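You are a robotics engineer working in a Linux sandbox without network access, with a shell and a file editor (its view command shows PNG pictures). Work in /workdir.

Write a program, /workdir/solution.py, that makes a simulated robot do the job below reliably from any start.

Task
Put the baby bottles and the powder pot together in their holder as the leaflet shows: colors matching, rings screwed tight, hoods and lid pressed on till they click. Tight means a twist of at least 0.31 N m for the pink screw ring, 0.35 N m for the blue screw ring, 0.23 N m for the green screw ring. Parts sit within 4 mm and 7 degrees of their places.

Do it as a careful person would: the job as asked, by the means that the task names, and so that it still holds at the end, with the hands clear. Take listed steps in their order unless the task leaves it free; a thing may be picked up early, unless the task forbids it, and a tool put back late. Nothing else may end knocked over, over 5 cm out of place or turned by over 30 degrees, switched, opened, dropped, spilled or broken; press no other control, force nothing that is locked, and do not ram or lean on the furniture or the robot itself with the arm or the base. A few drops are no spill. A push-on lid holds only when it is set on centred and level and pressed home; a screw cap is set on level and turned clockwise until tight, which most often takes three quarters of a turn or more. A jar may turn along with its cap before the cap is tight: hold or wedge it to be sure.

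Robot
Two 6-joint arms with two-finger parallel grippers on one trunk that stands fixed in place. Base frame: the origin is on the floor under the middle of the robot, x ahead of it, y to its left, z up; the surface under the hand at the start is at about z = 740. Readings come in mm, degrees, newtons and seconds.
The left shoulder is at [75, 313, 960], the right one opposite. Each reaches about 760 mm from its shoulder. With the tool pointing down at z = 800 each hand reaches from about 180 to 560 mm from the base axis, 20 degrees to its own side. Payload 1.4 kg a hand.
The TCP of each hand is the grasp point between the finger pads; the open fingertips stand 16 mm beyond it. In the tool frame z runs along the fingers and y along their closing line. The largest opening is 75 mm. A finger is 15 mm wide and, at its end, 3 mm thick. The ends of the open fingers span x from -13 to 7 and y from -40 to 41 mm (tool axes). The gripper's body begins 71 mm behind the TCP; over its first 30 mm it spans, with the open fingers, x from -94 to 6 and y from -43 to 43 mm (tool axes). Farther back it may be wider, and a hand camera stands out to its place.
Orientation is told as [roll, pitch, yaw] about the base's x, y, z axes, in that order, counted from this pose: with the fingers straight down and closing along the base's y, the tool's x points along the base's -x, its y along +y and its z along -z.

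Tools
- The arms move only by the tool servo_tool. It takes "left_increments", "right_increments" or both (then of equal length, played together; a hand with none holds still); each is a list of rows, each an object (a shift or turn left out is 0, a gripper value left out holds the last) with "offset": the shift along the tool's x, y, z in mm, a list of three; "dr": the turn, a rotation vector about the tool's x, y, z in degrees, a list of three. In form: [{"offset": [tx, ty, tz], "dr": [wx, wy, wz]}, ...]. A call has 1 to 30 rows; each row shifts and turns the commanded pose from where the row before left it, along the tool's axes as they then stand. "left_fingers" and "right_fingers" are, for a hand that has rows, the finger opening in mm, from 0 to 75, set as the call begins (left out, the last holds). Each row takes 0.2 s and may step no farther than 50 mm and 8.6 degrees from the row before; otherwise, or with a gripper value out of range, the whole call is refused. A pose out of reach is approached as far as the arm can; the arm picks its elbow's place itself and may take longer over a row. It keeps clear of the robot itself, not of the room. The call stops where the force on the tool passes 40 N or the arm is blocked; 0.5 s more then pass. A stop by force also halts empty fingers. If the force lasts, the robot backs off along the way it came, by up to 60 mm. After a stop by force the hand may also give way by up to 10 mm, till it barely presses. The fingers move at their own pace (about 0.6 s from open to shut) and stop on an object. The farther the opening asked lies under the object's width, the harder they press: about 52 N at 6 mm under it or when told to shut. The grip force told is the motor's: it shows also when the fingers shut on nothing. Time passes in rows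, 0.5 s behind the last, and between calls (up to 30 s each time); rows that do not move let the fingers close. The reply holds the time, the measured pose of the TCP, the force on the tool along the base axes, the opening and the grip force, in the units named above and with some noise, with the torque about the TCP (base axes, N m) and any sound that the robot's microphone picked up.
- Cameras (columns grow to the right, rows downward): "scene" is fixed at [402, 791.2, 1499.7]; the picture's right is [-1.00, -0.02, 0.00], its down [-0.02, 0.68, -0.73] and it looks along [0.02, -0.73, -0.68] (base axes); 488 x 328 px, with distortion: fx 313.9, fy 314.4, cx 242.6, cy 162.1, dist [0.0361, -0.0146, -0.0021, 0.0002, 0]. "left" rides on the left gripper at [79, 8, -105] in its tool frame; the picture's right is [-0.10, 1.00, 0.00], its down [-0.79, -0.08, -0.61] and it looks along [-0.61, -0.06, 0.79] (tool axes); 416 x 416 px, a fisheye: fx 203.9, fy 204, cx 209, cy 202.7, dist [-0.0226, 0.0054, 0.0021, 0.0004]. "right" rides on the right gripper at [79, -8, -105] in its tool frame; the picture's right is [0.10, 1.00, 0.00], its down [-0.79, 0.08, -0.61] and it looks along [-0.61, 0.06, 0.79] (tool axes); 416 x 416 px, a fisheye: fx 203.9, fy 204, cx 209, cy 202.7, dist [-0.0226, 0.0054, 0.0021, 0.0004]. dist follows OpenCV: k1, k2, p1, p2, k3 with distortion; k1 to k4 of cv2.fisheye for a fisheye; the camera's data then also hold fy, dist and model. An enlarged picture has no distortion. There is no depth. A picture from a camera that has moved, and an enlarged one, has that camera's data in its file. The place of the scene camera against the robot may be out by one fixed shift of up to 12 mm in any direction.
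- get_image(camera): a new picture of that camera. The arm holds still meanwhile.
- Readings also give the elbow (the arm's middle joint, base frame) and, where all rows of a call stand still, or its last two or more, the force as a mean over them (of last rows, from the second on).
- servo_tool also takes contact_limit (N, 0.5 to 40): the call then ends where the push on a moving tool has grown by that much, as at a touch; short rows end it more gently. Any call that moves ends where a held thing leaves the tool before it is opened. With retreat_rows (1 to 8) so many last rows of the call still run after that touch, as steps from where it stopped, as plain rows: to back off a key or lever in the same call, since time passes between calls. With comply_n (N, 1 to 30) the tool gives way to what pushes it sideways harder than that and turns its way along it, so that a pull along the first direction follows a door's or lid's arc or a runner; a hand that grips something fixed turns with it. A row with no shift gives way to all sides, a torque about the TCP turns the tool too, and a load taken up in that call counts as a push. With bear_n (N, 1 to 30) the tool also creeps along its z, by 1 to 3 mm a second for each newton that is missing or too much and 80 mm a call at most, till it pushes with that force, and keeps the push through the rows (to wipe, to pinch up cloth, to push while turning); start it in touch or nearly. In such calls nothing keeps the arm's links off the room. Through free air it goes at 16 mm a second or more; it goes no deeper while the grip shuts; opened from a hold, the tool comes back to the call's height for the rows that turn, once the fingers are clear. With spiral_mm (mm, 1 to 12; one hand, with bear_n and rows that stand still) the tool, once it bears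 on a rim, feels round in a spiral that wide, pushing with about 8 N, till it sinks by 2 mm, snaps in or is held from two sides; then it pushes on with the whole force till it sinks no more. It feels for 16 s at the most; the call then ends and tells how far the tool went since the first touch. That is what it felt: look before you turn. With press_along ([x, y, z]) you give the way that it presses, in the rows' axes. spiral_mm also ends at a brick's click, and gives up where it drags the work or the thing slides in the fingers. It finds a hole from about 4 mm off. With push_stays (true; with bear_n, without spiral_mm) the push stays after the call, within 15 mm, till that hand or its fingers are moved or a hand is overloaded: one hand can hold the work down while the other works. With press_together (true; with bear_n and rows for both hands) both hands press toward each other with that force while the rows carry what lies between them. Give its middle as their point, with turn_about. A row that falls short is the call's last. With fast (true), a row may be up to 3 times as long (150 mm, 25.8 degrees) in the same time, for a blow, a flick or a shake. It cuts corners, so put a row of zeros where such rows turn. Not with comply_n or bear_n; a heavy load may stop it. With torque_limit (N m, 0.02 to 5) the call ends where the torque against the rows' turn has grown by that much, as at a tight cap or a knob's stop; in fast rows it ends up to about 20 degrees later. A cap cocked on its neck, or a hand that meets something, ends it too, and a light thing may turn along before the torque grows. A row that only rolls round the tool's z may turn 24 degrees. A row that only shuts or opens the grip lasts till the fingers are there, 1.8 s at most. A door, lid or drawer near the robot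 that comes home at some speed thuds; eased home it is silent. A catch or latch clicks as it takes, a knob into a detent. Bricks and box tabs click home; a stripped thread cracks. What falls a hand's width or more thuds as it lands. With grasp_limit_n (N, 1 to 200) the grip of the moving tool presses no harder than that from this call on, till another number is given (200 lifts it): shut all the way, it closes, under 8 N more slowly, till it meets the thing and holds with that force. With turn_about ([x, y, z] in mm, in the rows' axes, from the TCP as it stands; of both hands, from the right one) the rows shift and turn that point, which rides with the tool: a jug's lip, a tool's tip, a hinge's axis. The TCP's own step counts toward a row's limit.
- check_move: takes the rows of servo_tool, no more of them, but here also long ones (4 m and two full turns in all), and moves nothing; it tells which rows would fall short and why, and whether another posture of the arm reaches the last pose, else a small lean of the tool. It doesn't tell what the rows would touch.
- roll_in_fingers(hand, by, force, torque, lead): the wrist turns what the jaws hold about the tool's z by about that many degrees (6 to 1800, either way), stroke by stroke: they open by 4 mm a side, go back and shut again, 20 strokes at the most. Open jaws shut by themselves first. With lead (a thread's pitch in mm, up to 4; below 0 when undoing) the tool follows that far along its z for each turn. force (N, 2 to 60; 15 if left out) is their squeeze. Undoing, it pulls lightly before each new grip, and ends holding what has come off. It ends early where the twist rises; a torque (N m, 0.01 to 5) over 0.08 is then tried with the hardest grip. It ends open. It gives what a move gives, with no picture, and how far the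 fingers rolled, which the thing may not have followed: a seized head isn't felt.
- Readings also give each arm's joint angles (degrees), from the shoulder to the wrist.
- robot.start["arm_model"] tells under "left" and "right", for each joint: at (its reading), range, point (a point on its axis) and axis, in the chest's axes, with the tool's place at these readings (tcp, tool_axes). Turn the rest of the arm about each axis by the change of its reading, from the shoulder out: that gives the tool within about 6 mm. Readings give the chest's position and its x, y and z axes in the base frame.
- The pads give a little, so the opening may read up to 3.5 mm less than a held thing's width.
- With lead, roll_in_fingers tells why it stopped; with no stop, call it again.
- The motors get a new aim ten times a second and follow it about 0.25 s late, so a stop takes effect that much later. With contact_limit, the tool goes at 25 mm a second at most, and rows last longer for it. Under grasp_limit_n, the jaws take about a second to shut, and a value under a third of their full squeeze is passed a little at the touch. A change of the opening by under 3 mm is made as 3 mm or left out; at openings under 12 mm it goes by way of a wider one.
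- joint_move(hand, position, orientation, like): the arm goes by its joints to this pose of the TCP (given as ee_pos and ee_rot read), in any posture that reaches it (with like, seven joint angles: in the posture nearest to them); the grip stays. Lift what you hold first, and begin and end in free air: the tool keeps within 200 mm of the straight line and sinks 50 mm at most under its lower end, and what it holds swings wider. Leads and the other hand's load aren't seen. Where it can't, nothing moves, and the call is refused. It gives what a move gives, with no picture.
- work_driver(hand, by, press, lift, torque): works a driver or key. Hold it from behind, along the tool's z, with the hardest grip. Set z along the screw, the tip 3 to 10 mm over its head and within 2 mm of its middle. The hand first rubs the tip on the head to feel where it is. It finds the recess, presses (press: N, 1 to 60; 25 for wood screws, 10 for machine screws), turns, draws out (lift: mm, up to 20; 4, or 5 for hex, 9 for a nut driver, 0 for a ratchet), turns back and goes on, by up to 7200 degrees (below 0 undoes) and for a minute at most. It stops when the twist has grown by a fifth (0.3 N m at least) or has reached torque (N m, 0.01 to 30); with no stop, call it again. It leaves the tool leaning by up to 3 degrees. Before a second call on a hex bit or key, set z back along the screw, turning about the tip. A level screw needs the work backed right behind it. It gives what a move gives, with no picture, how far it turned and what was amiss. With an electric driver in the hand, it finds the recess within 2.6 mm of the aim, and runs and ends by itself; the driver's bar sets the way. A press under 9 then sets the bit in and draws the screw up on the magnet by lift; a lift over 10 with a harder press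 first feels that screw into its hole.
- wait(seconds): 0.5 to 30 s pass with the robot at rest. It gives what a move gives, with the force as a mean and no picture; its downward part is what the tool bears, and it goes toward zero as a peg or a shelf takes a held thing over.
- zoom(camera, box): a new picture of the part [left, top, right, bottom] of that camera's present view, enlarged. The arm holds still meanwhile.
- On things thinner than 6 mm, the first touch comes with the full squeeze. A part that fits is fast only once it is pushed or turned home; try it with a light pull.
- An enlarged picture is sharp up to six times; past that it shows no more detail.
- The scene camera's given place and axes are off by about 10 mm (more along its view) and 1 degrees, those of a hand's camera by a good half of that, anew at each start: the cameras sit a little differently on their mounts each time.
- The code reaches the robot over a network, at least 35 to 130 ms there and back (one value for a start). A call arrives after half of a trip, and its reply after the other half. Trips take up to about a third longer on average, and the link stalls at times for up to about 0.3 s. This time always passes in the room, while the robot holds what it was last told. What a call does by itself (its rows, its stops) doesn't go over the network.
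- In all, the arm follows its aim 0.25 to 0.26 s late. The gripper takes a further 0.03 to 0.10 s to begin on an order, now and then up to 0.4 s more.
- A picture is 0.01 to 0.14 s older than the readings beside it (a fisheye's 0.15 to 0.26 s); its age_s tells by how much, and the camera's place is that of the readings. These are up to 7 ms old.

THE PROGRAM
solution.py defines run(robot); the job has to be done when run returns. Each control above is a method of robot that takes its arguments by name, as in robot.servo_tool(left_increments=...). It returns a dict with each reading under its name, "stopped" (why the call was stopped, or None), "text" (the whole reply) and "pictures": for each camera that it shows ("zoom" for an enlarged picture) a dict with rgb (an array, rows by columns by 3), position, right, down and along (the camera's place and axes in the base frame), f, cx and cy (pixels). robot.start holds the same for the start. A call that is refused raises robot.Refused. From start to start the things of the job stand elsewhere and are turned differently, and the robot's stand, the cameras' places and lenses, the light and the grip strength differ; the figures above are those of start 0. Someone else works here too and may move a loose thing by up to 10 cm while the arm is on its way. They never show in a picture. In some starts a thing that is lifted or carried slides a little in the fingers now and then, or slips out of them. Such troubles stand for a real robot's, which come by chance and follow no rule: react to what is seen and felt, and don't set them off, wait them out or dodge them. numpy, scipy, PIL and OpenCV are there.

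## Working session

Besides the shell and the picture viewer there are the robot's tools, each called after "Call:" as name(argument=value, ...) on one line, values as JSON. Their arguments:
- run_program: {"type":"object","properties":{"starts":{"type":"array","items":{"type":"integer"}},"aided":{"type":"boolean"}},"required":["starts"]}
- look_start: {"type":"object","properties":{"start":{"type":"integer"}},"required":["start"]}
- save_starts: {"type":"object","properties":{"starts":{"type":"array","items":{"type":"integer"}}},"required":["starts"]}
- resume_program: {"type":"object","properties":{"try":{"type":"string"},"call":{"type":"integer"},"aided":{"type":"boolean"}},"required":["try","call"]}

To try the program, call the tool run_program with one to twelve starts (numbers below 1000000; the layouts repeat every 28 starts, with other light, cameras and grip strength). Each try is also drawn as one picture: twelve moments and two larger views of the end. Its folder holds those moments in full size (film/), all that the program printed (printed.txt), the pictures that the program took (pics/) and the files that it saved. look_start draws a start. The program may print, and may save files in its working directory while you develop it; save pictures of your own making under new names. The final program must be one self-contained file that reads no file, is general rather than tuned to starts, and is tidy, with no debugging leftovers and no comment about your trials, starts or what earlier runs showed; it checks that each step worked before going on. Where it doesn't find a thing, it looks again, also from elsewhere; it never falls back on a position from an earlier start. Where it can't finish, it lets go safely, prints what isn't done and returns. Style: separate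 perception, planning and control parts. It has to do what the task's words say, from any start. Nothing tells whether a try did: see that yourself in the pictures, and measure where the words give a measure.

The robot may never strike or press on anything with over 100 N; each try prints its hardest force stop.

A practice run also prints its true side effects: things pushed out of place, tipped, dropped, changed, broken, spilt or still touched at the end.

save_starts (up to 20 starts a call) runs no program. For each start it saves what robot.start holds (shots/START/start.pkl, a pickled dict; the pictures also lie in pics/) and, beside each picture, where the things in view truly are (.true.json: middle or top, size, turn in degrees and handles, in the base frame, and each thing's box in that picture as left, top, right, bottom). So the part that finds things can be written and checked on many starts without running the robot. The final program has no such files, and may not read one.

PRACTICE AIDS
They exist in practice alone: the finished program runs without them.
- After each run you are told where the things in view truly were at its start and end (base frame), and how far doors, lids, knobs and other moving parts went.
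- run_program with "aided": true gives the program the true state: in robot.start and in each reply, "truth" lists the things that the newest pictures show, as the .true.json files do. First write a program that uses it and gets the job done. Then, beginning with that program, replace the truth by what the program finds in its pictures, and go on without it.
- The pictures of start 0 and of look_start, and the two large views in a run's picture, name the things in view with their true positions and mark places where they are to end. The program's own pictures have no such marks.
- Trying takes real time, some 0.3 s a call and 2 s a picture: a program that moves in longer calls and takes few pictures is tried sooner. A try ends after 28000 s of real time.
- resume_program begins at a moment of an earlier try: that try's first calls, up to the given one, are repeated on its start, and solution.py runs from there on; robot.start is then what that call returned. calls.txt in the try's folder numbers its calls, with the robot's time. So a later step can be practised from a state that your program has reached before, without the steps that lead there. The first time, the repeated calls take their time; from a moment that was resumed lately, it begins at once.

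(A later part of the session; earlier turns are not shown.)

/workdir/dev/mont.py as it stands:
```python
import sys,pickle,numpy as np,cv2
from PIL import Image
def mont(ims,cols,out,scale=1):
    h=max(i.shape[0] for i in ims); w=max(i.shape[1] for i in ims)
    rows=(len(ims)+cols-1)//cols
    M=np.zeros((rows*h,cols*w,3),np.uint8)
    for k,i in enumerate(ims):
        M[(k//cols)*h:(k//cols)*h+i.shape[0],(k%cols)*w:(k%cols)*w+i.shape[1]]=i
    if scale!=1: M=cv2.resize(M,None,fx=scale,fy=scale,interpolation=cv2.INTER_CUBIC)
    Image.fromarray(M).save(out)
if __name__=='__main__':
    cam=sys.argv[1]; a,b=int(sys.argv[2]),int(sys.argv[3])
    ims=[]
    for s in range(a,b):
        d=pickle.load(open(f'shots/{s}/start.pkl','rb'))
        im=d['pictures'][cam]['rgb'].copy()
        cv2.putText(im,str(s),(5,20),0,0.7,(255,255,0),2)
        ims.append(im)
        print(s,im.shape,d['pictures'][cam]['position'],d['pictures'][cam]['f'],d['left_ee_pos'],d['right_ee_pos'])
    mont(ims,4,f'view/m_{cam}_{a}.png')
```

View /workdir/view/a.png

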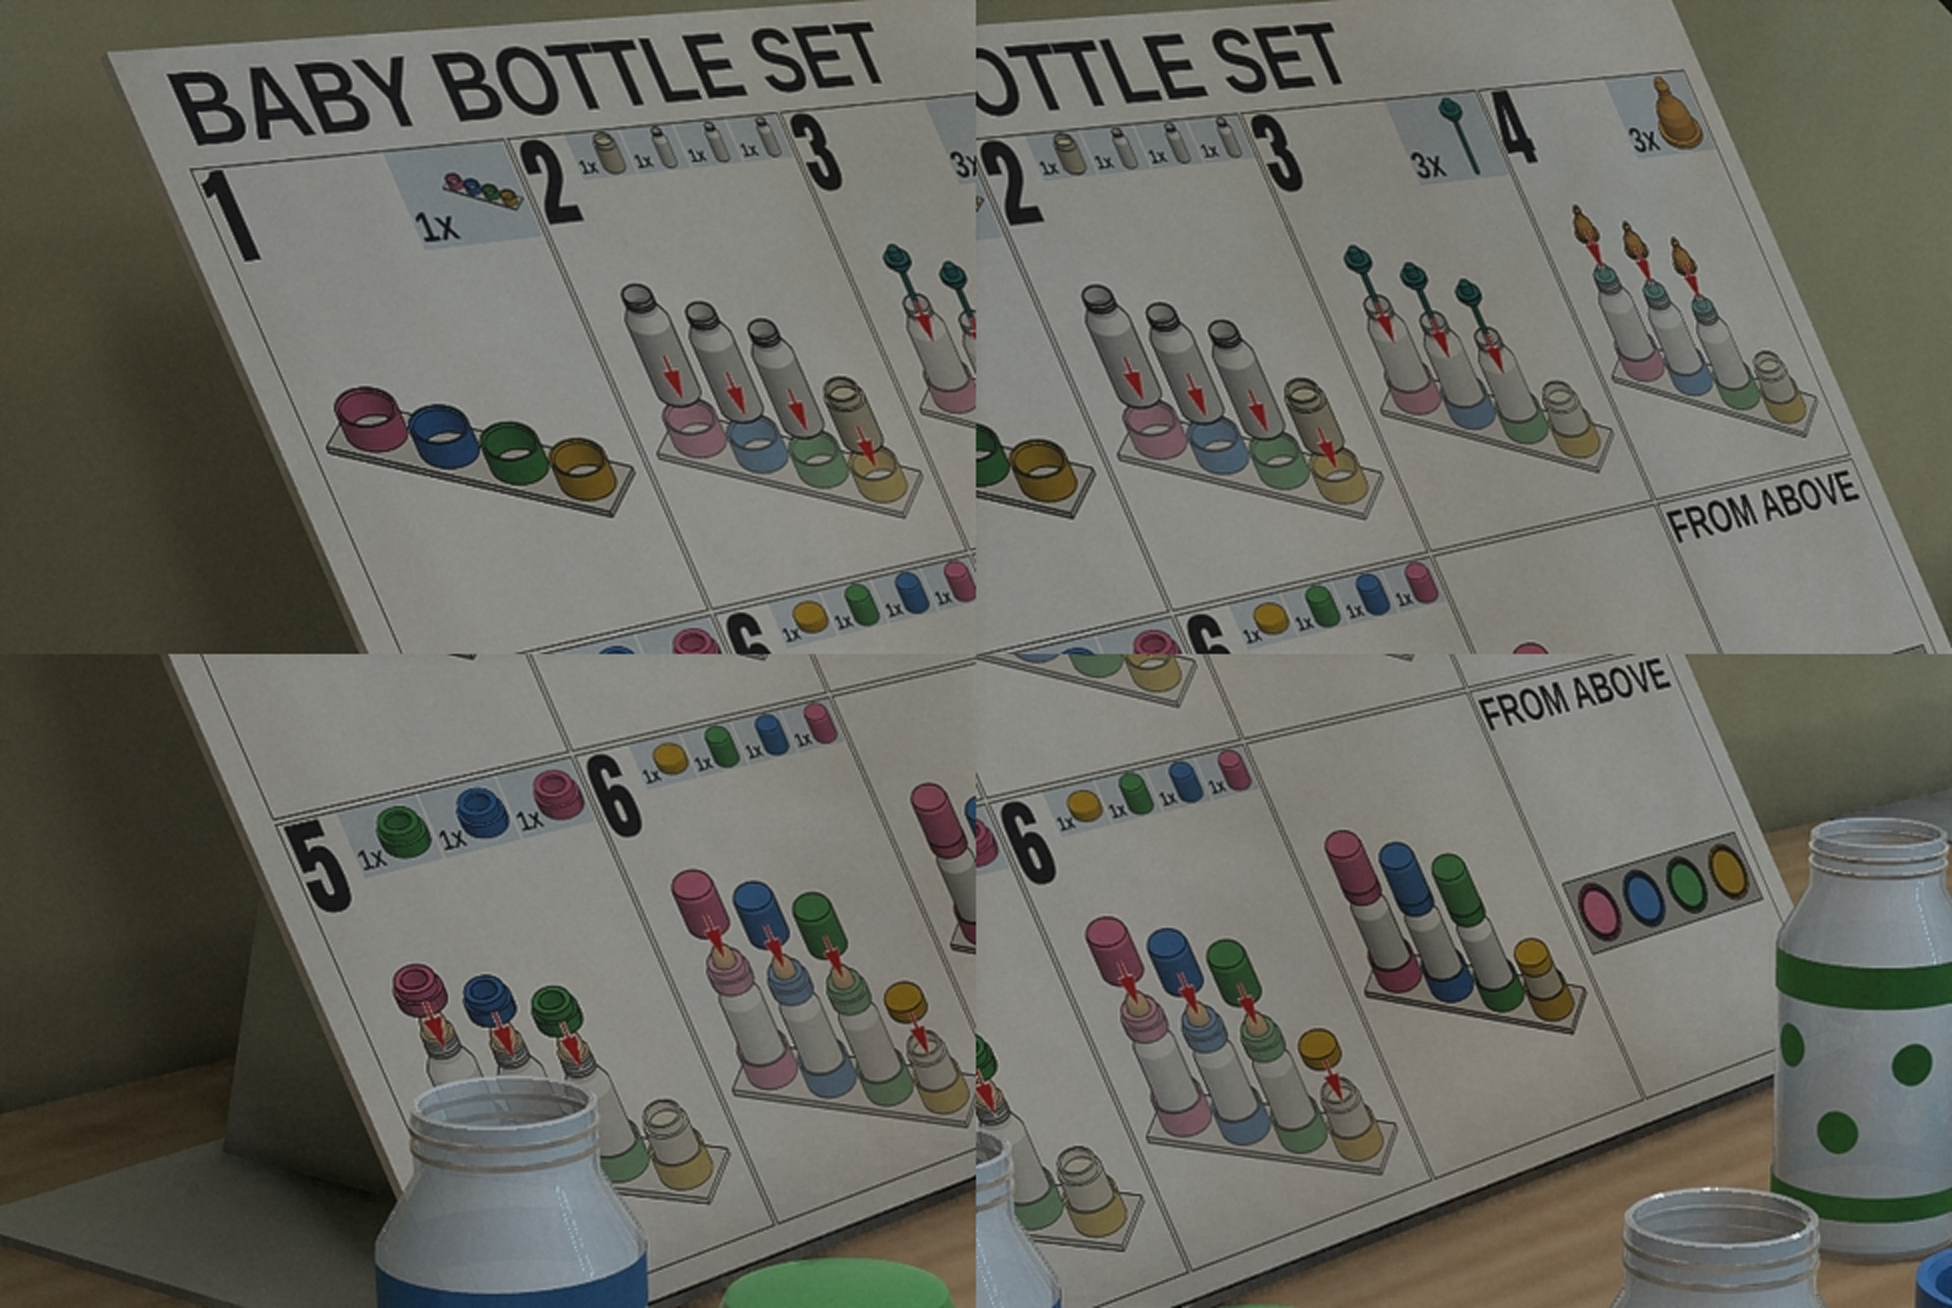

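View /workdir/view/b.png

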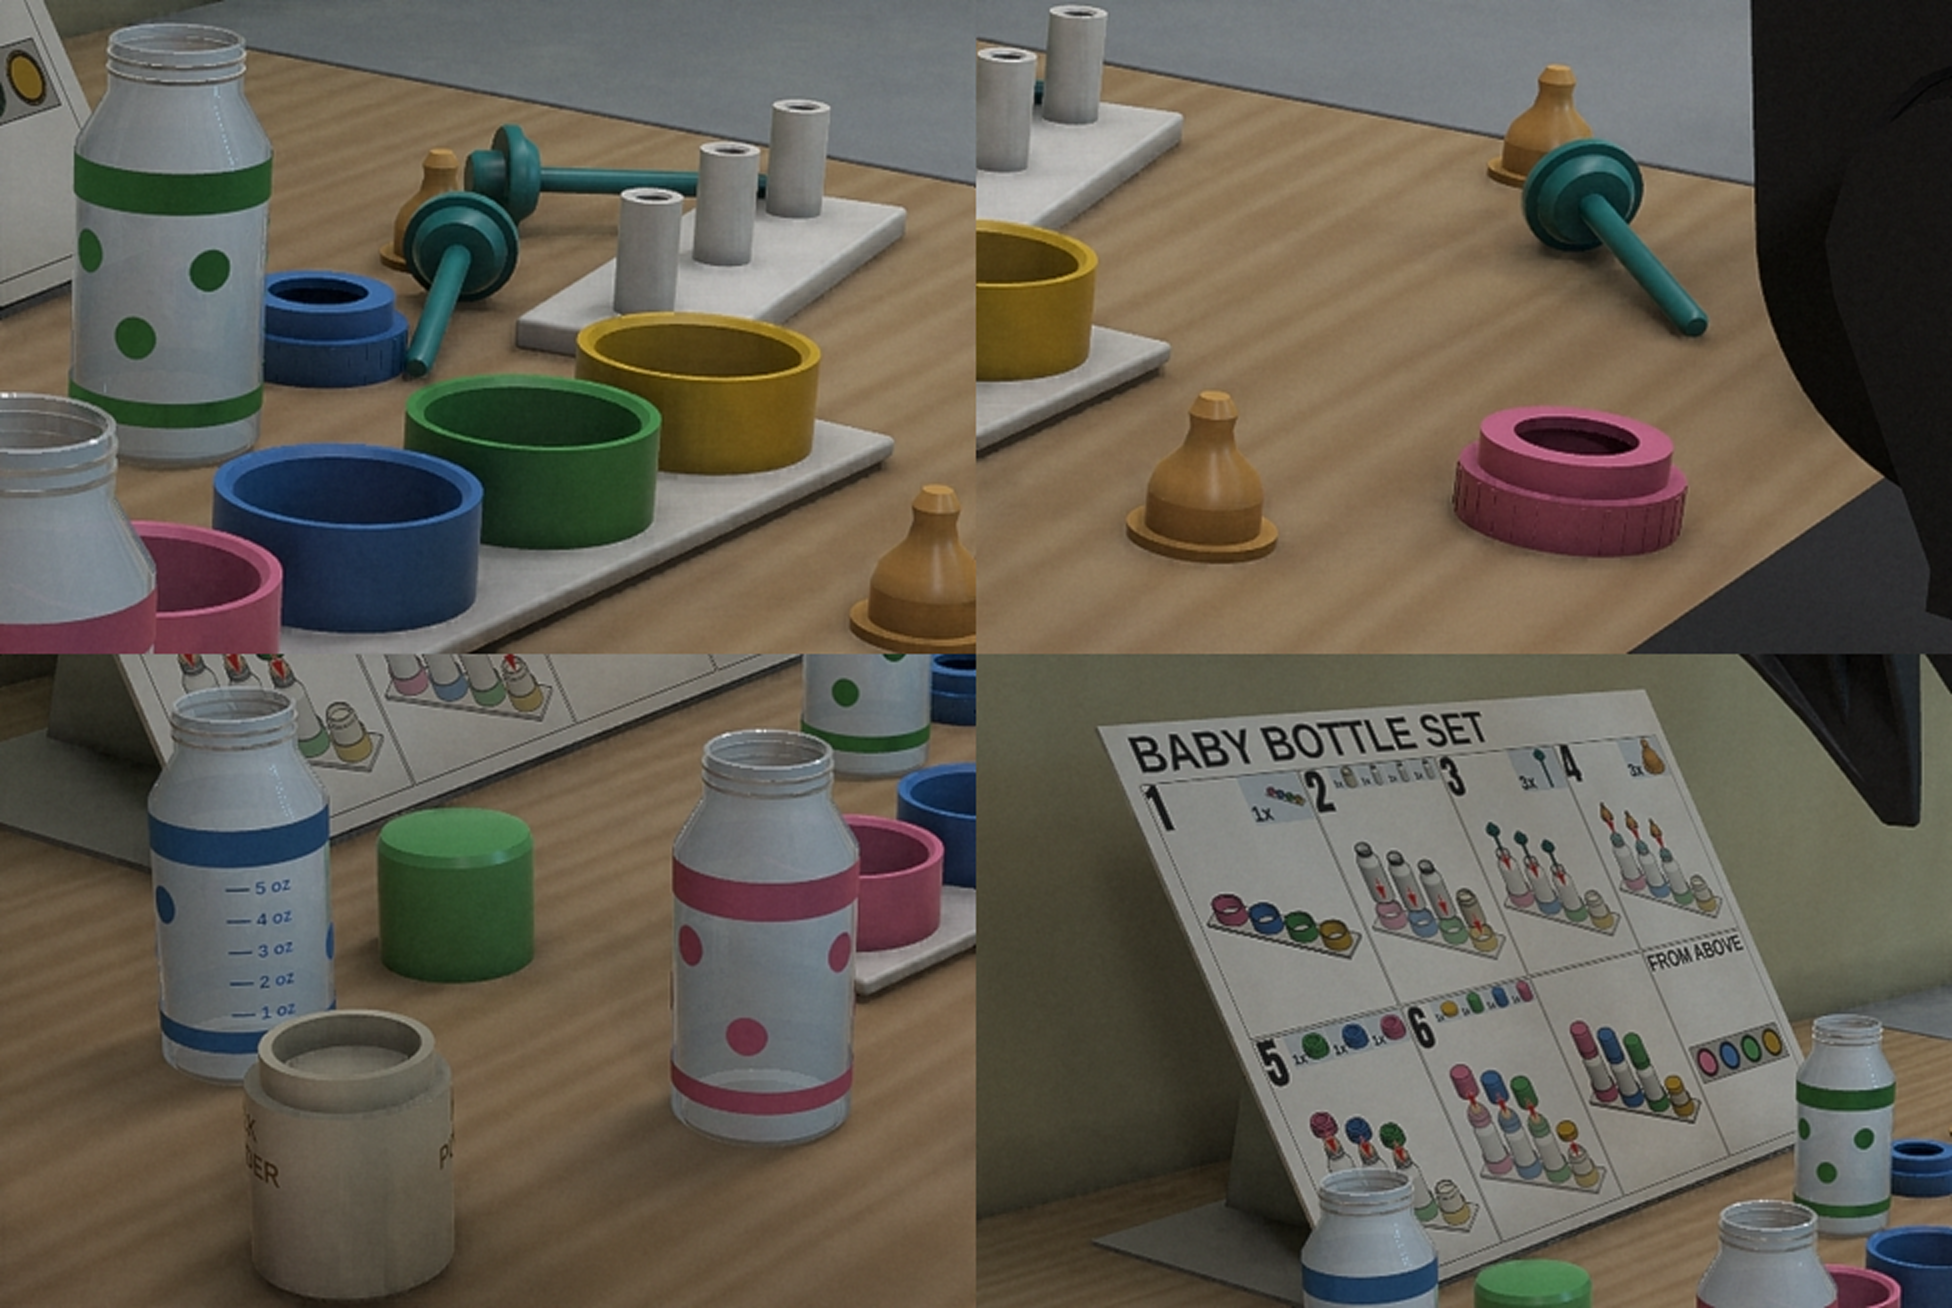

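View /workdir/runs/004_start1/film.png

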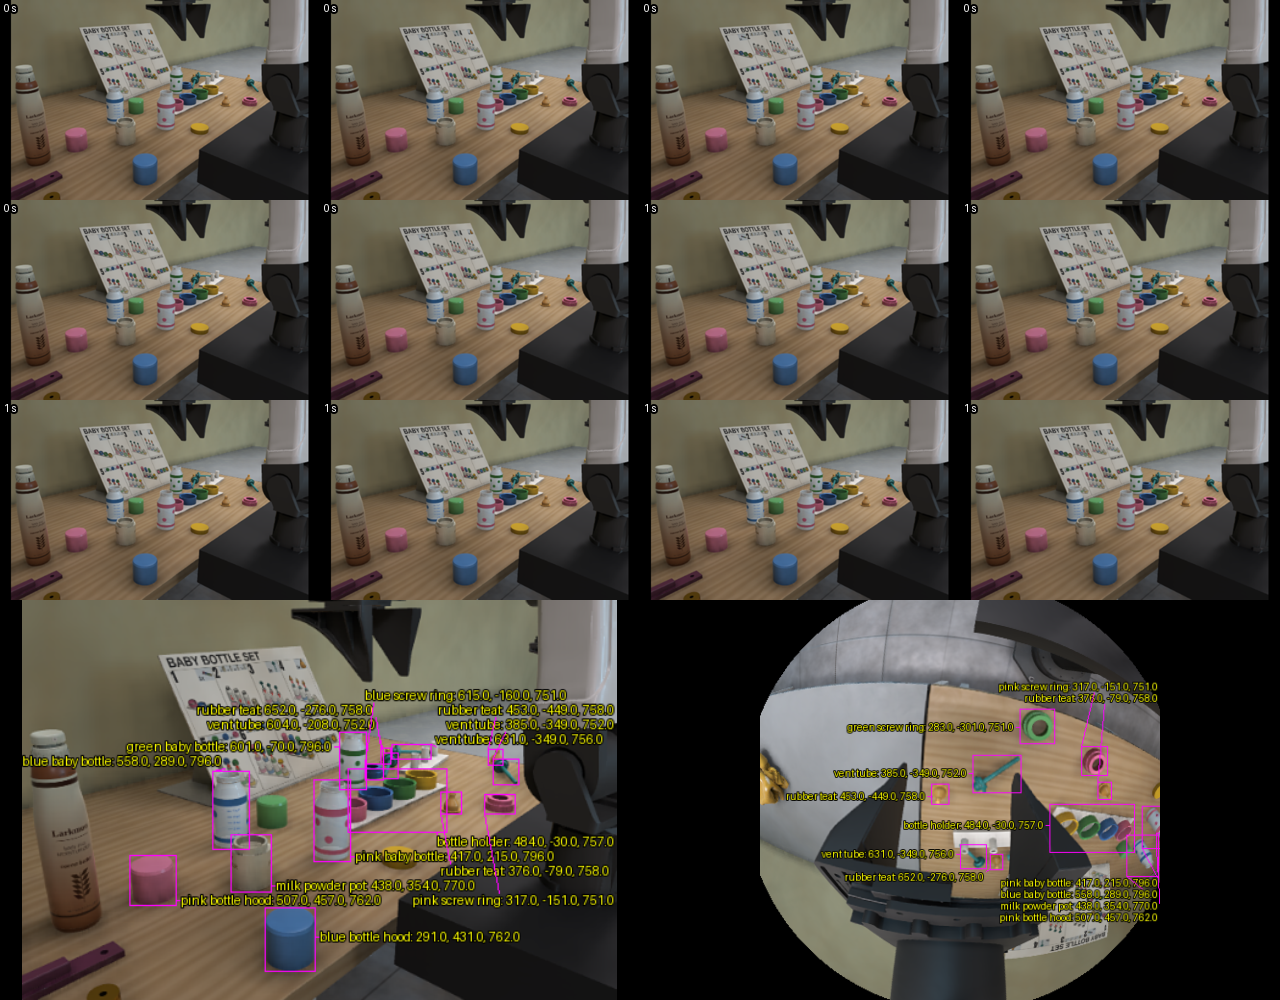

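```bash
cd /workdir; cat > dev/lay.py <<'E'
import json,numpy as np,cv2
from mont import mont
def things(s):
    seen={}
    for c in ('scene','left','right'):
        for t in json.load(open(f'/workdir/shots/{s}/pics/000_{c}.true.json'))['things']:
            seen[(t['name'],tuple(t['centre']))]=t
    return list(seen.values())
if __name__=='__main__':
  ims=[]
  for s in range(28):
    k=0.33
    im=np.full((250,480,3),255,np.uint8)
    P=lambda x,y:(int(240-y*k),int(250-(x-150)*k))
    for sy in (300,-300):
        for r in (490,570): cv2.circle(im,P(60,sy),int(r*k),(200,200,200),1)
    for t in things(s):
        x,y,z=t['centre']; n=t['name']
        col=(255,0,150) if 'pink' in n else (0,0,255) if 'blue' in n else (0,160,0) if 'green' in n else (255,150,0) if 'teat' in n else (0,160,160) if 'vent' in n else (100,100,0)
        if 'holder' in n:
            a=np.radians(t['yaw'])
            for i,c in enumerate([(255,0,150),(0,0,255),(0,160,0),(200,200,0)]):
                d=(i-1.5)*76
                cv2.circle(im,P(x+d*np.cos(a),y+d*np.sin(a)),int(32*k),c,2)
            print(s,'holder',x,y,t['yaw'],end=' | ')
        elif 'vent' in n:
            cv2.drawMarker(im,P(x,y),col,cv2.MARKER_CROSS,14,2); cv2.putText(im,str(t['tilt']),P(x,y-20),0,0.4,col)
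            print((x,y,z,t['tilt']),end=' ')
        else:
            cv2.circle(im,P(x,y),int(t['size'][0]/2*k),col,-1 if 'ring' not in n else 2)
            if 'baby' in n: cv2.putText(im,'B',P(x-12,y+12),0,0.4,(255,255,255))
    print()
    cv2.putText(im,str(s),(5,20),0,0.7,(0,0,0),2); cv2.rectangle(im,(0,0),(479,249),(0,0,0))
    ims.append(im)
  mont(ims,4,'/workdir/view/lay.png')
  for s in (0,28,56,1,29): print(s,[(t['name'][:6],t['centre']) for t in things(s)][:6])
E
cd dev; python3 lay.py
```

```text
0 holder 600.0 23.0 -66.0 | (409.0, -47.0, 752.0, 81) (371.0, -323.0, 752.0, 81) (421.0, -395.0, 752.0, 81) 
1 holder 484.0 -30.0 -90.0 | (631.0, -349.0, 756.0, 88) (385.0, -349.0, 752.0, 81) (604.0, -208.0, 752.0, 81) 
2 holder 460.0 12.0 -89.0 | (591.0, -400.0, 752.0, 81) (459.0, -330.0, 752.0, 81) (385.0, -177.0, 752.0, 81) 
3 holder 468.0 -47.0 -90.0 | (567.0, -251.0, 752.0, 81) (616.0, 11.0, 752.0, 81) (310.0, -401.0, 752.0, 81) 
4 holder 477.0 -186.0 -91.0 | (564.0, -143.0, 752.0, 81) (394.0, -298.0, 752.0, 81) (642.0, -580.0, 752.0, 81) 
5 holder 511.0 -120.0 -177.0 | (349.0, -209.0, 752.0, 81) (549.0, -396.0, 752.0, 81) (711.0, -237.0, 752.0, 81) 
6 holder 447.0 -66.0 -95.0 | (626.0, 22.0, 756.0, 88) (549.0, -311.0, 757.0, 74) (399.0, -271.0, 752.0, 81) 
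7 holder 732.0 -46.0 -104.0 | (542.0, -186.0, 752.0, 81) (800.0, -290.0, 752.0, 81) (499.0, -287.0, 752.0, 81) 
8 holder 410.0 -128.0 -88.0 | (469.0, -521.0, 756.0, 87) (230.0, -509.0, 752.0, 81) (356.0, -355.0, 752.0, 81) 
9 holder 414.0 205.0 0.0 | (502.0, -107.0, 800.0, 0) (229.0, 47.0, 752.0, 81) (566.0, -245.0, 752.0, 81) 
10 holder 507.0 -97.0 -89.0 | (312.0, -239.0, 748.0, 75) (590.0, -497.0, 752.0, 81) 
11 holder 566.0 30.0 -91.0 | (671.0, -362.0, 752.0, 81) (412.0, -403.0, 752.0, 81) (471.0, -59.0, 752.0, 81) 
12 holder 564.0 -160.0 84.0 | (405.0, -366.0, 752.0, 81) (630.0, -460.0, 756.0, 88) (678.0, -389.0, 752.0, 81) 
13 holder 534.0 -180.0 -90.0 | (670.0, -243.0, 752.0, 81) (606.0, -610.0, 752.0, 81) (361.0, -573.0, 752.0, 81) 
14 holder 501.0 -95.0 -94.0 | (421.0, -398.0, 752.0, 81) (687.0, -269.0, 752.0, 81) (305.0, -572.0, 752.0, 81) 
15 holder 508.0 -196.0 9.0 | (554.0, -77.0, 752.0, 81) (505.0, -623.0, 752.0, 81) (398.0, -617.0, 752.0, 81) 
16 holder 534.0 -80.0 -90.0 | (324.0, -417.0, 752.0, 81) (597.0, -311.0, 800.0, 3) (352.0, -362.0, 752.0, 81) 
17 holder 534.0 -80.0 -90.0 | (650.0, -519.0, 752.0, 81) (635.0, -120.0, 752.0, 81) (392.0, -392.0, 752.0, 81) 
18 holder 428.0 -118.0 8.0 | (353.0, -484.0, 752.0, 81) (563.0, -485.0, 752.0, 81) (446.0, -249.0, 752.0, 81) 
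19 holder 389.0 -85.0 174.0 | (532.0, 31.0, 752.0, 81) (554.0, -243.0, 756.0, 88) (556.0, -362.0, 756.0, 88) 
20 holder 393.0 -203.0 -89.0 | (565.0, -282.0, 752.0, 81) (441.0, -524.0, 756.0, 88) (564.0, -497.0, 752.0, 81) 
21 holder 511.0 -101.0 2.0 | (566.0, -277.0, 756.0, 87) (479.0, -413.0, 752.0, 81) (745.0, -102.0, 760.0, 94) 
22 holder 484.0 -130.0 -90.0 | (516.0, -335.0, 755.0, 86) (462.0, -481.0, 752.0, 81) (614.0, -403.0, 752.0, 81) 
23 holder 485.0 -55.0 -92.0 | (325.0, -73.0, 752.0, 81) (622.0, -250.0, 800.0, 0) (681.0, -328.0, 752.0, 81) 
24 holder 534.0 120.0 -90.0 | (653.0, -117.0, 752.0, 81) (321.0, 3.0, 752.0, 81) (370.0, -297.0, 752.0, 81) 
25 holder 601.0 -162.0 79.0 | (473.0, -136.0, 752.0, 81) (647.0, -383.0, 752.0, 81) (437.0, -328.0, 752.0, 81) 
26 holder 545.0 -78.0 7.0 | (621.0, -215.0, 756.0, 88) (499.0, -197.0, 752.0, 81) (661.0, -337.0, 752.0, 81) 
27 holder 535.0 -148.0 -91.0 | (386.0, -173.0, 752.0, 81) (418.0, -383.0, 752.0, 81) (629.0, -560.0, 752.0, 81) 
0 [('bottle', [600.0, 23.0, 757.0]), ('pink b', [633.0, 255.0, 796.0]), ('vent t', [409.0, -47.0, 752.0]), ('rubber', [674.0, -373.0, 758.0]), ('blue b', [395.0, 67.0, 796.0]), ('vent t', [371.0, -323.0, 752.0])]
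28 [('bottle', [600.0, 23.0, 757.0]), ('pink b', [633.0, 255.0, 796.0]), ('vent t', [410.0, -47.0, 752.0]), ('rubber', [674.0, -373.0, 758.0]), ('blue b', [395.0, 67.0, 796.0]), ('vent t', [371.0, -323.0, 752.0])]
56 [('bottle', [600.0, 23.0, 757.0]), ('pink b', [633.0, 255.0, 796.0]), ('vent t', [409.0, -47.0, 752.0]), ('rubber', [674.0, -373.0, 758.0]), ('blue b', [395.0, 67.0, 796.0]), ('vent t', [371.0, -323.0, 752.0])]
1 [('bottle', [484.0, -30.0, 757.0]), ('pink b', [417.0, 215.0, 796.0]), ('vent t', [631.0, -349.0, 756.0]), ('rubber', [376.0, -79.0, 758.0]), ('blue b', [558.0, 289.0, 796.0]), ('vent t', [385.0, -349.0, 752.0])]
29 [('bottle', [484.0, -30.0, 757.0]), ('pink b', [417.0, 215.0, 796.0]), ('vent t', [631.0, -349.0, 756.0]), ('rubber', [376.0, -79.0, 758.0]), ('blue b', [558.0, 289.0, 796.0]), ('vent t', [385.0, -349.0, 752.0])]
```

View /workdir/view/lay.png

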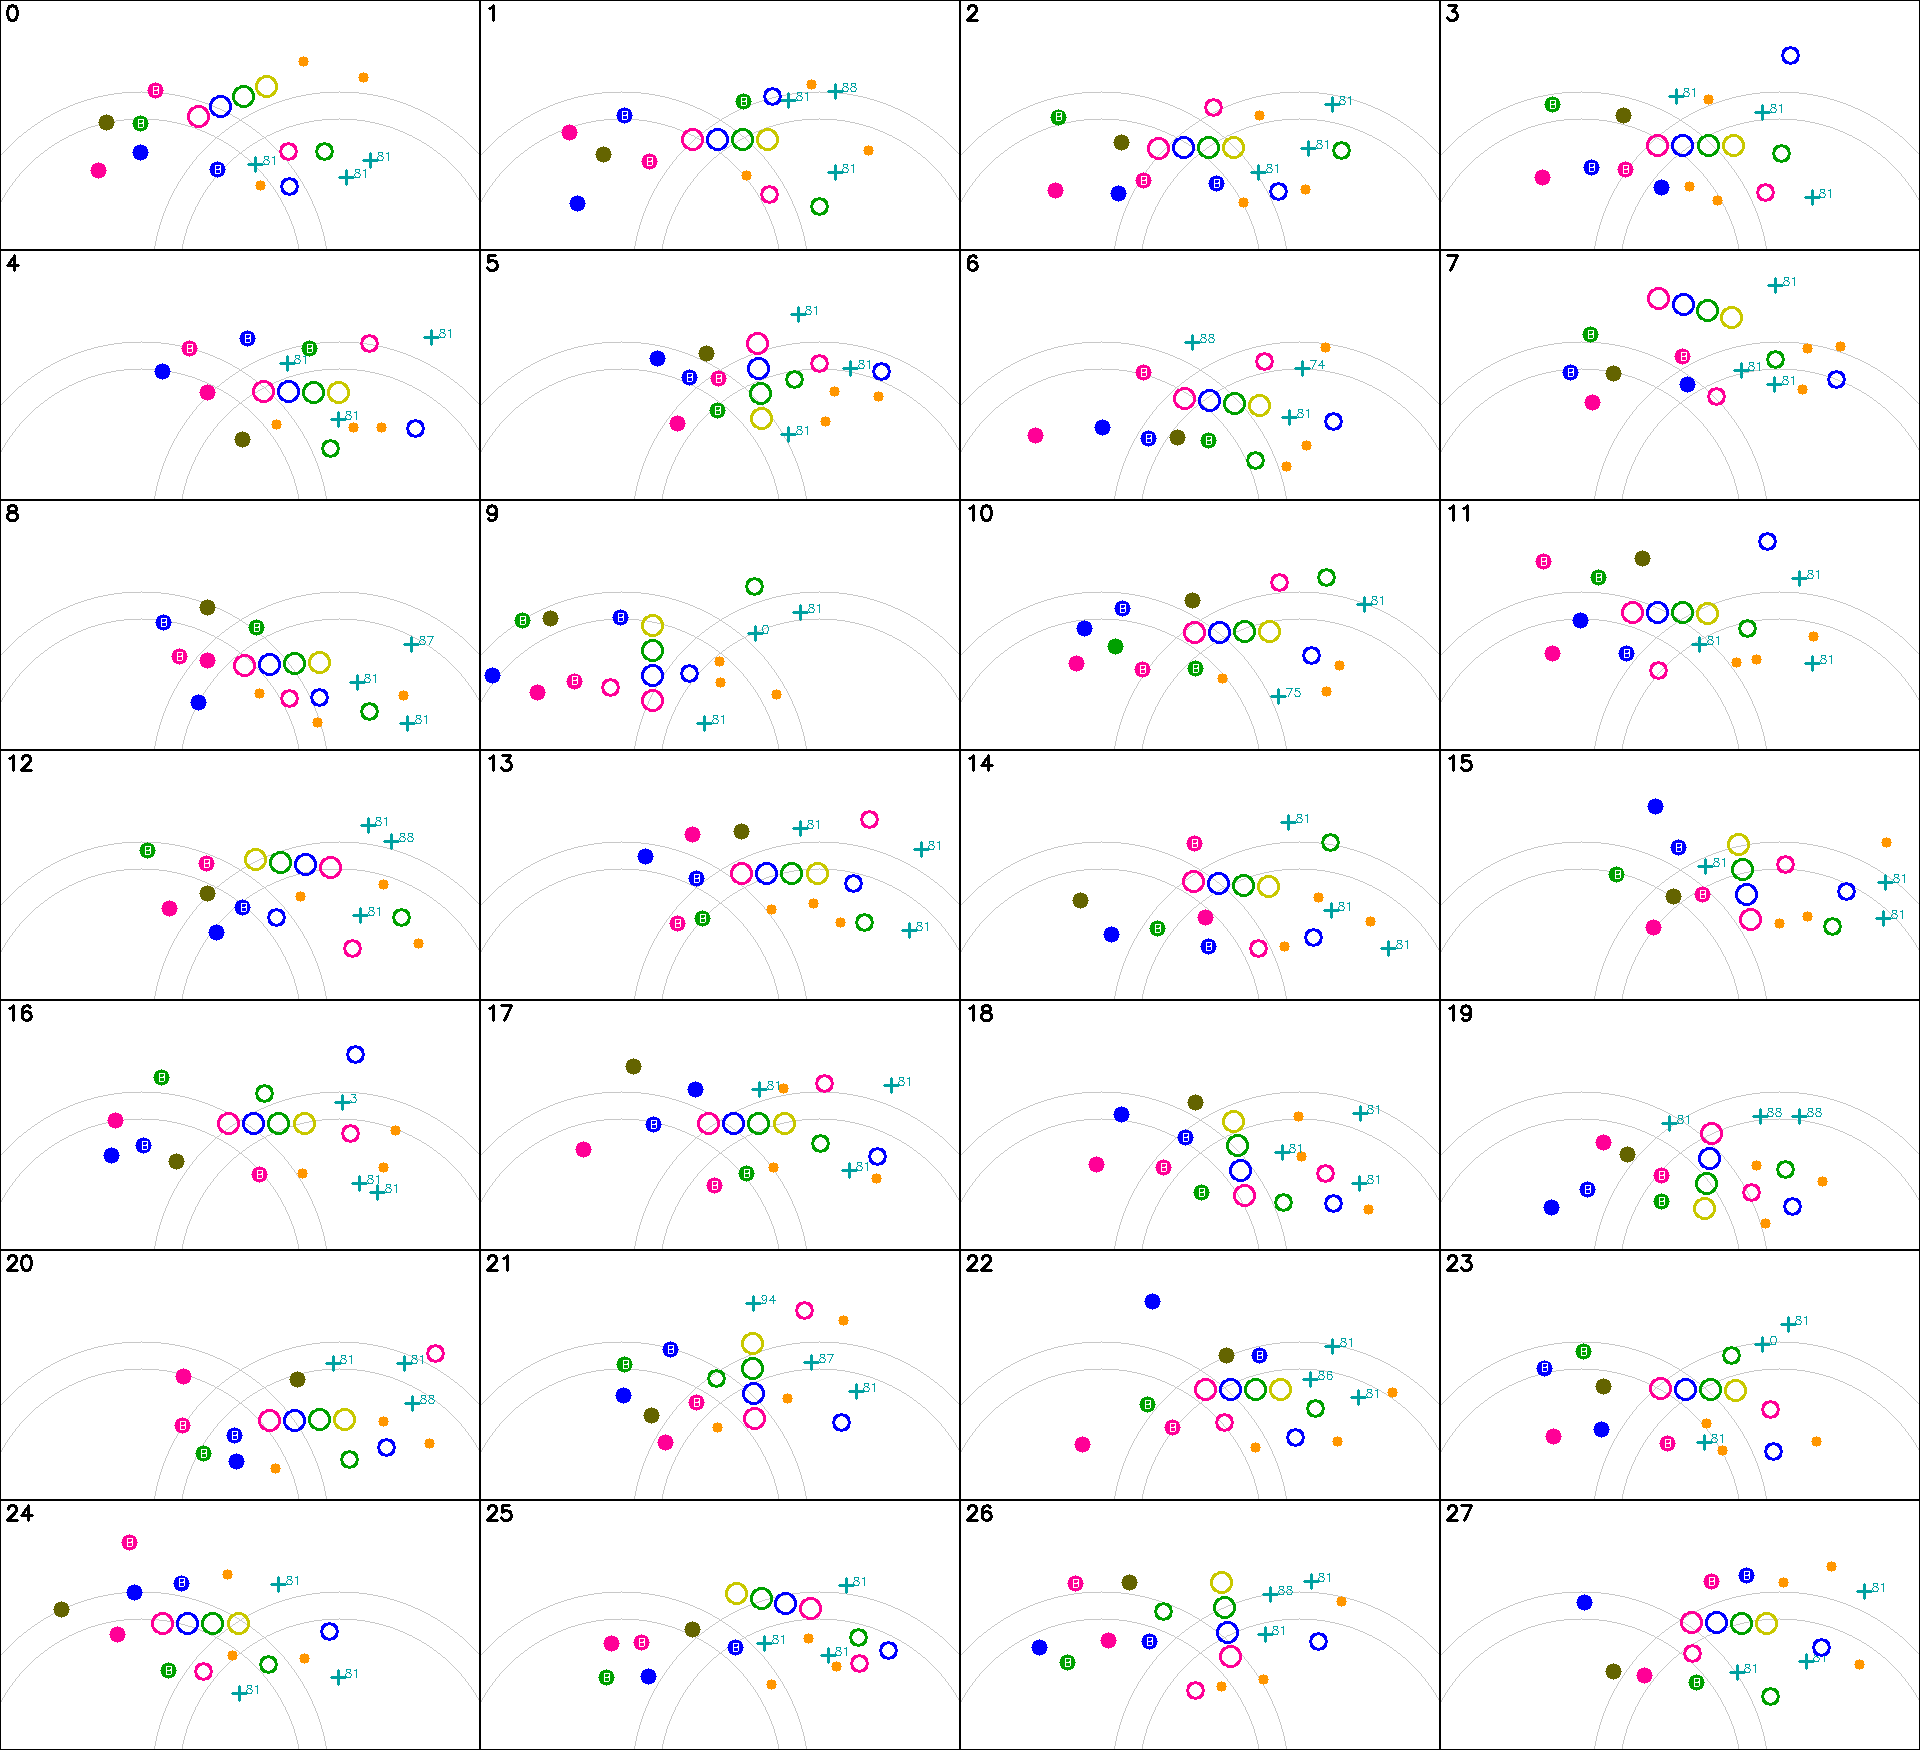

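```bash
cd /workdir; cat > dev/kin0.py <<'E'
import pickle,numpy as np
from scipy.spatial.transform import Rotation as Rot
np.set_printoptions(precision=2,suppress=True,linewidth=160)
def zero(m,q0):
    P=[np.array(p,float) for p in m['point']];A=[np.array(a,float) for a in m['axis']]
    tcp=np.array(m['tcp'],float);R=np.array(m['tool_axes']).T
    for j in range(7):
        if j==2: continue
        r=Rot.from_rotvec(A[j]/np.linalg.norm(A[j])*np.radians(q0[j]-m['at'][j])).as_matrix()
        for k in range(j+1,7):
            P[k]=P[j]+r@(P[k]-P[j]);A[k]=r@A[k]
        tcp=P[j]+r@(tcp-P[j]);R=r@R
    return np.array(P),np.array(A),tcp,R
for s in (0,1,9):
    d=pickle.load(open(f'/workdir/shots/{s}/start.pkl','rb'))
    print(d['chest position'],d['chest axes'])
    for h in ('left','right'):
        P,A,t,R=zero(d['arm_model'][h],[0,0,0,90,90,90,0])
        print(s,h);print(np.c_[P,A],t,R.ravel())
E
python3 dev/kin0.py; python3 - <<'E'
import sys; sys.path.insert(0,'/workdir/dev')
from lay import things
import numpy as np
L=[]
for s in range(28):
    for t in things(s):
        x,y,z=t['centre']
        L.append((round(min(np.hypot(x-60,y-300),np.hypot(x-60,y+300))),s,t['name'],t['centre']))
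for l in sorted(L)[::-1][:45]: print(l)
print(sorted(L)[:8])
E
```

```text
[-0.1, -0.1, 960.0] [[1.0, -0.0004, 0.0], [0.0004, 1.0, 0.0], [0.0, 0.0, 1.0]]
0 left
[[ 60.   300.   -40.9    0.     0.    -1.  ]
 [ 80.01 299.94   0.     0.     1.     0.  ]
 [ 80.01 299.94   0.     0.     0.     0.  ]
 [ 80.02 299.95 263.96   0.     1.    -0.  ]
 [324.97 299.95 324.03   0.     1.     0.  ]
 [364.51 299.97 249.99   1.    -0.     0.  ]
 [325.01 300.01 214.72   0.    -0.     1.  ]] [281.04 299.99  83.73] [-1.  0. -0.  0.  1.  0. -0.  0. -1.]
0 right
[[  60.   -300.    -40.9     0.      0.      1.  ]
 [  79.99 -299.94   -0.     -0.      1.      0.  ]
 [  79.99 -299.94   -0.      0.      0.      0.  ]
 [  80.06 -299.98  264.02   -0.      1.     -0.  ]
 [ 325.04 -300.01  323.99   -0.      1.     -0.  ]
 [ 364.48 -300.01  249.96   -1.     -0.      0.  ]
 [ 325.05 -299.97  214.68   -0.     -0.     -1.  ]] [ 280.97 -299.97   83.67] [-1. -0. -0.  0.  1. -0.  0.  0. -1.]
[-0.2, 0.0, 960.0] [[1.0, -0.0004, 0.0], [0.0004, 1.0, 0.0], [0.0, 0.0, 1.0]]
1 left
[[ 60.   300.   -40.9    0.     0.    -1.  ]
 [ 80.04 299.94   0.     0.     1.     0.  ]
 [ 80.04 299.94   0.     0.     0.     0.  ]
 [ 79.99 300.01 263.99   0.     1.    -0.  ]
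 [324.97 299.93 323.96   0.     1.    -0.  ]
 [364.5  300.01 250.     1.    -0.     0.  ]
 [325.01 299.98 214.75  -0.     0.     1.  ]] [281.   299.94  83.71] [-1.  0.  0.  0.  1. -0. -0.  0. -1.]
1 right
[[  60.   -300.    -40.9     0.      0.      1.  ]
 [  79.97 -299.95    0.      0.      1.      0.  ]
 [  79.97 -299.95    0.      0.      0.      0.  ]
 [  80.01 -299.94  264.03    0.      1.     -0.  ]
 [ 325.   -299.93  324.04    0.      1.     -0.  ]
 [ 364.56 -300.02  249.99   -1.     -0.      0.  ]
 [ 325.03 -299.95  214.72   -0.      0.     -1.  ]] [ 280.94 -299.96   83.73] [-1.  0. -0.  0.  1.  0. -0.  0. -1.]
[-0.0, -0.0, 960.0] [[1.0, -0.0004, 0.0], [0.0004, 1.0, 0.0], [0.0, 0.0, 1.0]]
9 left
[[ 60.   300.   -40.9    0.     0.    -1.  ]
 [ 80.   299.93   0.     0.     1.     0.  ]
 [ 80.   299.93   0.     0.     0.     0.  ]
 [ 80.03 299.97 263.99   0.     1.    -0.  ]
 [325.02 299.96 324.02   0.     1.    -0.  ]
 [364.5  299.97 249.98   1.    -0.     0.  ]
 [325.05 299.96 214.71  -0.     0.     1.  ]] [281.04 299.94  83.74] [-1.  0.  0.  0.  1. -0. -0. -0. -1.]
9 right
[[  60.   -300.    -40.9     0.      0.      1.  ]
 [  80.03 -299.93   -0.     -0.      1.      0.  ]
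 [  80.03 -299.93   -0.      0.      0.      0.  ]
 [  79.96 -299.95  264.03   -0.      1.     -0.  ]
 [ 325.02 -299.94  323.99   -0.      1.      0.  ]
 [ 364.51 -300.02  249.99   -1.     -0.      0.  ]
 [ 325.04 -300.02  214.66   -0.     -0.     -1.  ]] [ 281.02 -299.95   83.71] [-1. -0. -0. -0.  1. -0.  0. -0. -1.]
(740, 7, 'vent tube', [800.0, -290.0, 752.0])
(722, 11, 'blue screw ring', [781.0, -264.0, 751.0])
(720, 24, 'pink baby bottle', [779.0, 335.0, 796.0])
(718, 7, 'bottle holder', [732.0, -46.0, 757.0])
(713, 21, 'vent tube', [745.0, -102.0, 760.0])
(712, 15, 'blue bottle hood', [735.0, 74.0, 762.0])
(709, 22, 'blue bottle hood', [752.0, 145.0, 762.0])
(696, 11, 'milk powder pot', [731.0, 114.0, 770.0])
(684, 16, 'blue screw ring', [742.0, -351.0, 751.0])
(681, 3, 'blue screw ring', [740.0, -336.0, 751.0])
(674, 24, 'rubber teat', [681.0, 39.0, 758.0])
(670, 11, 'pink baby bottle', [720.0, 413.0, 796.0])
(669, 0, 'rubber teat', [720.0, -191.0, 758.0])
(664, 27, 'rubber teat', [705.0, -459.0, 758.0])
(664, 21, 'pink screw ring', [723.0, -256.0, 751.0])
(656, 13, 'pink screw ring', [698.0, -453.0, 751.0])
(655, 15, 'rubber teat', [628.0, -626.0, 758.0])
(654, 5, 'vent tube', [711.0, -237.0, 752.0])
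(647, 17, 'milk powder pot', [706.0, 262.0, 770.0])
(646, 4, 'vent tube', [642.0, -580.0, 752.0])
(644, 13, 'milk powder pot', [660.0, -66.0, 770.0])
(641, 4, 'blue baby bottle', [638.0, -23.0, 796.0])
(639, 21, 'rubber teat', [695.0, -375.0, 758.0])
(635, 27, 'pink baby bottle', [661.0, -96.0, 796.0])
(631, 14, 'pink baby bottle', [623.0, 16.0, 796.0])
(631, 6, 'vent tube', [626.0, 22.0, 756.0])
(630, 13, 'pink bottle hood', [652.0, 84.0, 762.0])
(629, 17, 'vent tube', [650.0, -519.0, 752.0])
(628, 14, 'vent tube', [687.0, -269.0, 752.0])
(628, 13, 'vent tube', [606.0, -610.0, 752.0])
(627, 3, 'vent tube', [616.0, 11.0, 752.0])
(626, 27, 'vent tube', [629.0, -560.0, 752.0])
(626, 27, 'blue baby bottle', [678.0, -200.0, 796.0])
(625, 15, 'blue baby bottle', [611.0, 6.0, 796.0])
(624, 12, 'vent tube', [678.0, -389.0, 752.0])
(622, 23, 'vent tube', [681.0, -328.0, 752.0])
(621, 24, 'vent tube', [653.0, -117.0, 752.0])
(619, 10, 'green screw ring', [673.0, -383.0, 751.0])
(618, 17, 'blue bottle hood', [635.0, 73.0, 762.0])
(618, 0, 'rubber teat', [674.0, -373.0, 758.0])
(617, 9, 'green screw ring', [645.0, -104.0, 751.0])
(616, 16, 'green baby bottle', [673.0, 238.0, 796.0])
(614, 11, 'vent tube', [671.0, -362.0, 752.0])
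(614, 11, 'green baby bottle', [672.0, 247.0, 796.0])
(613, 13, 'vent tube', [670.0, -243.0, 752.0])
[(176, 19, 'rubber teat', [231.0, -260.0, 758.0]), (186, 8, 'rubber teat', [234.0, -235.0, 758.0]), (196, 6, 'rubber teat', [252.0, -262.0, 758.0]), (215, 20, 'green screw ring', [272.0, -333.0, 751.0]), (223, 1, 'green screw ring', [283.0, -301.0, 751.0]), (226, 8, 'green screw ring', [267.0, -391.0, 751.0]), (227, 19, 'blue screw ring', [283.0, -342.0, 751.0]), (236, 19, 'blue bottle hood', [279.0, 389.0, 762.0])]
```

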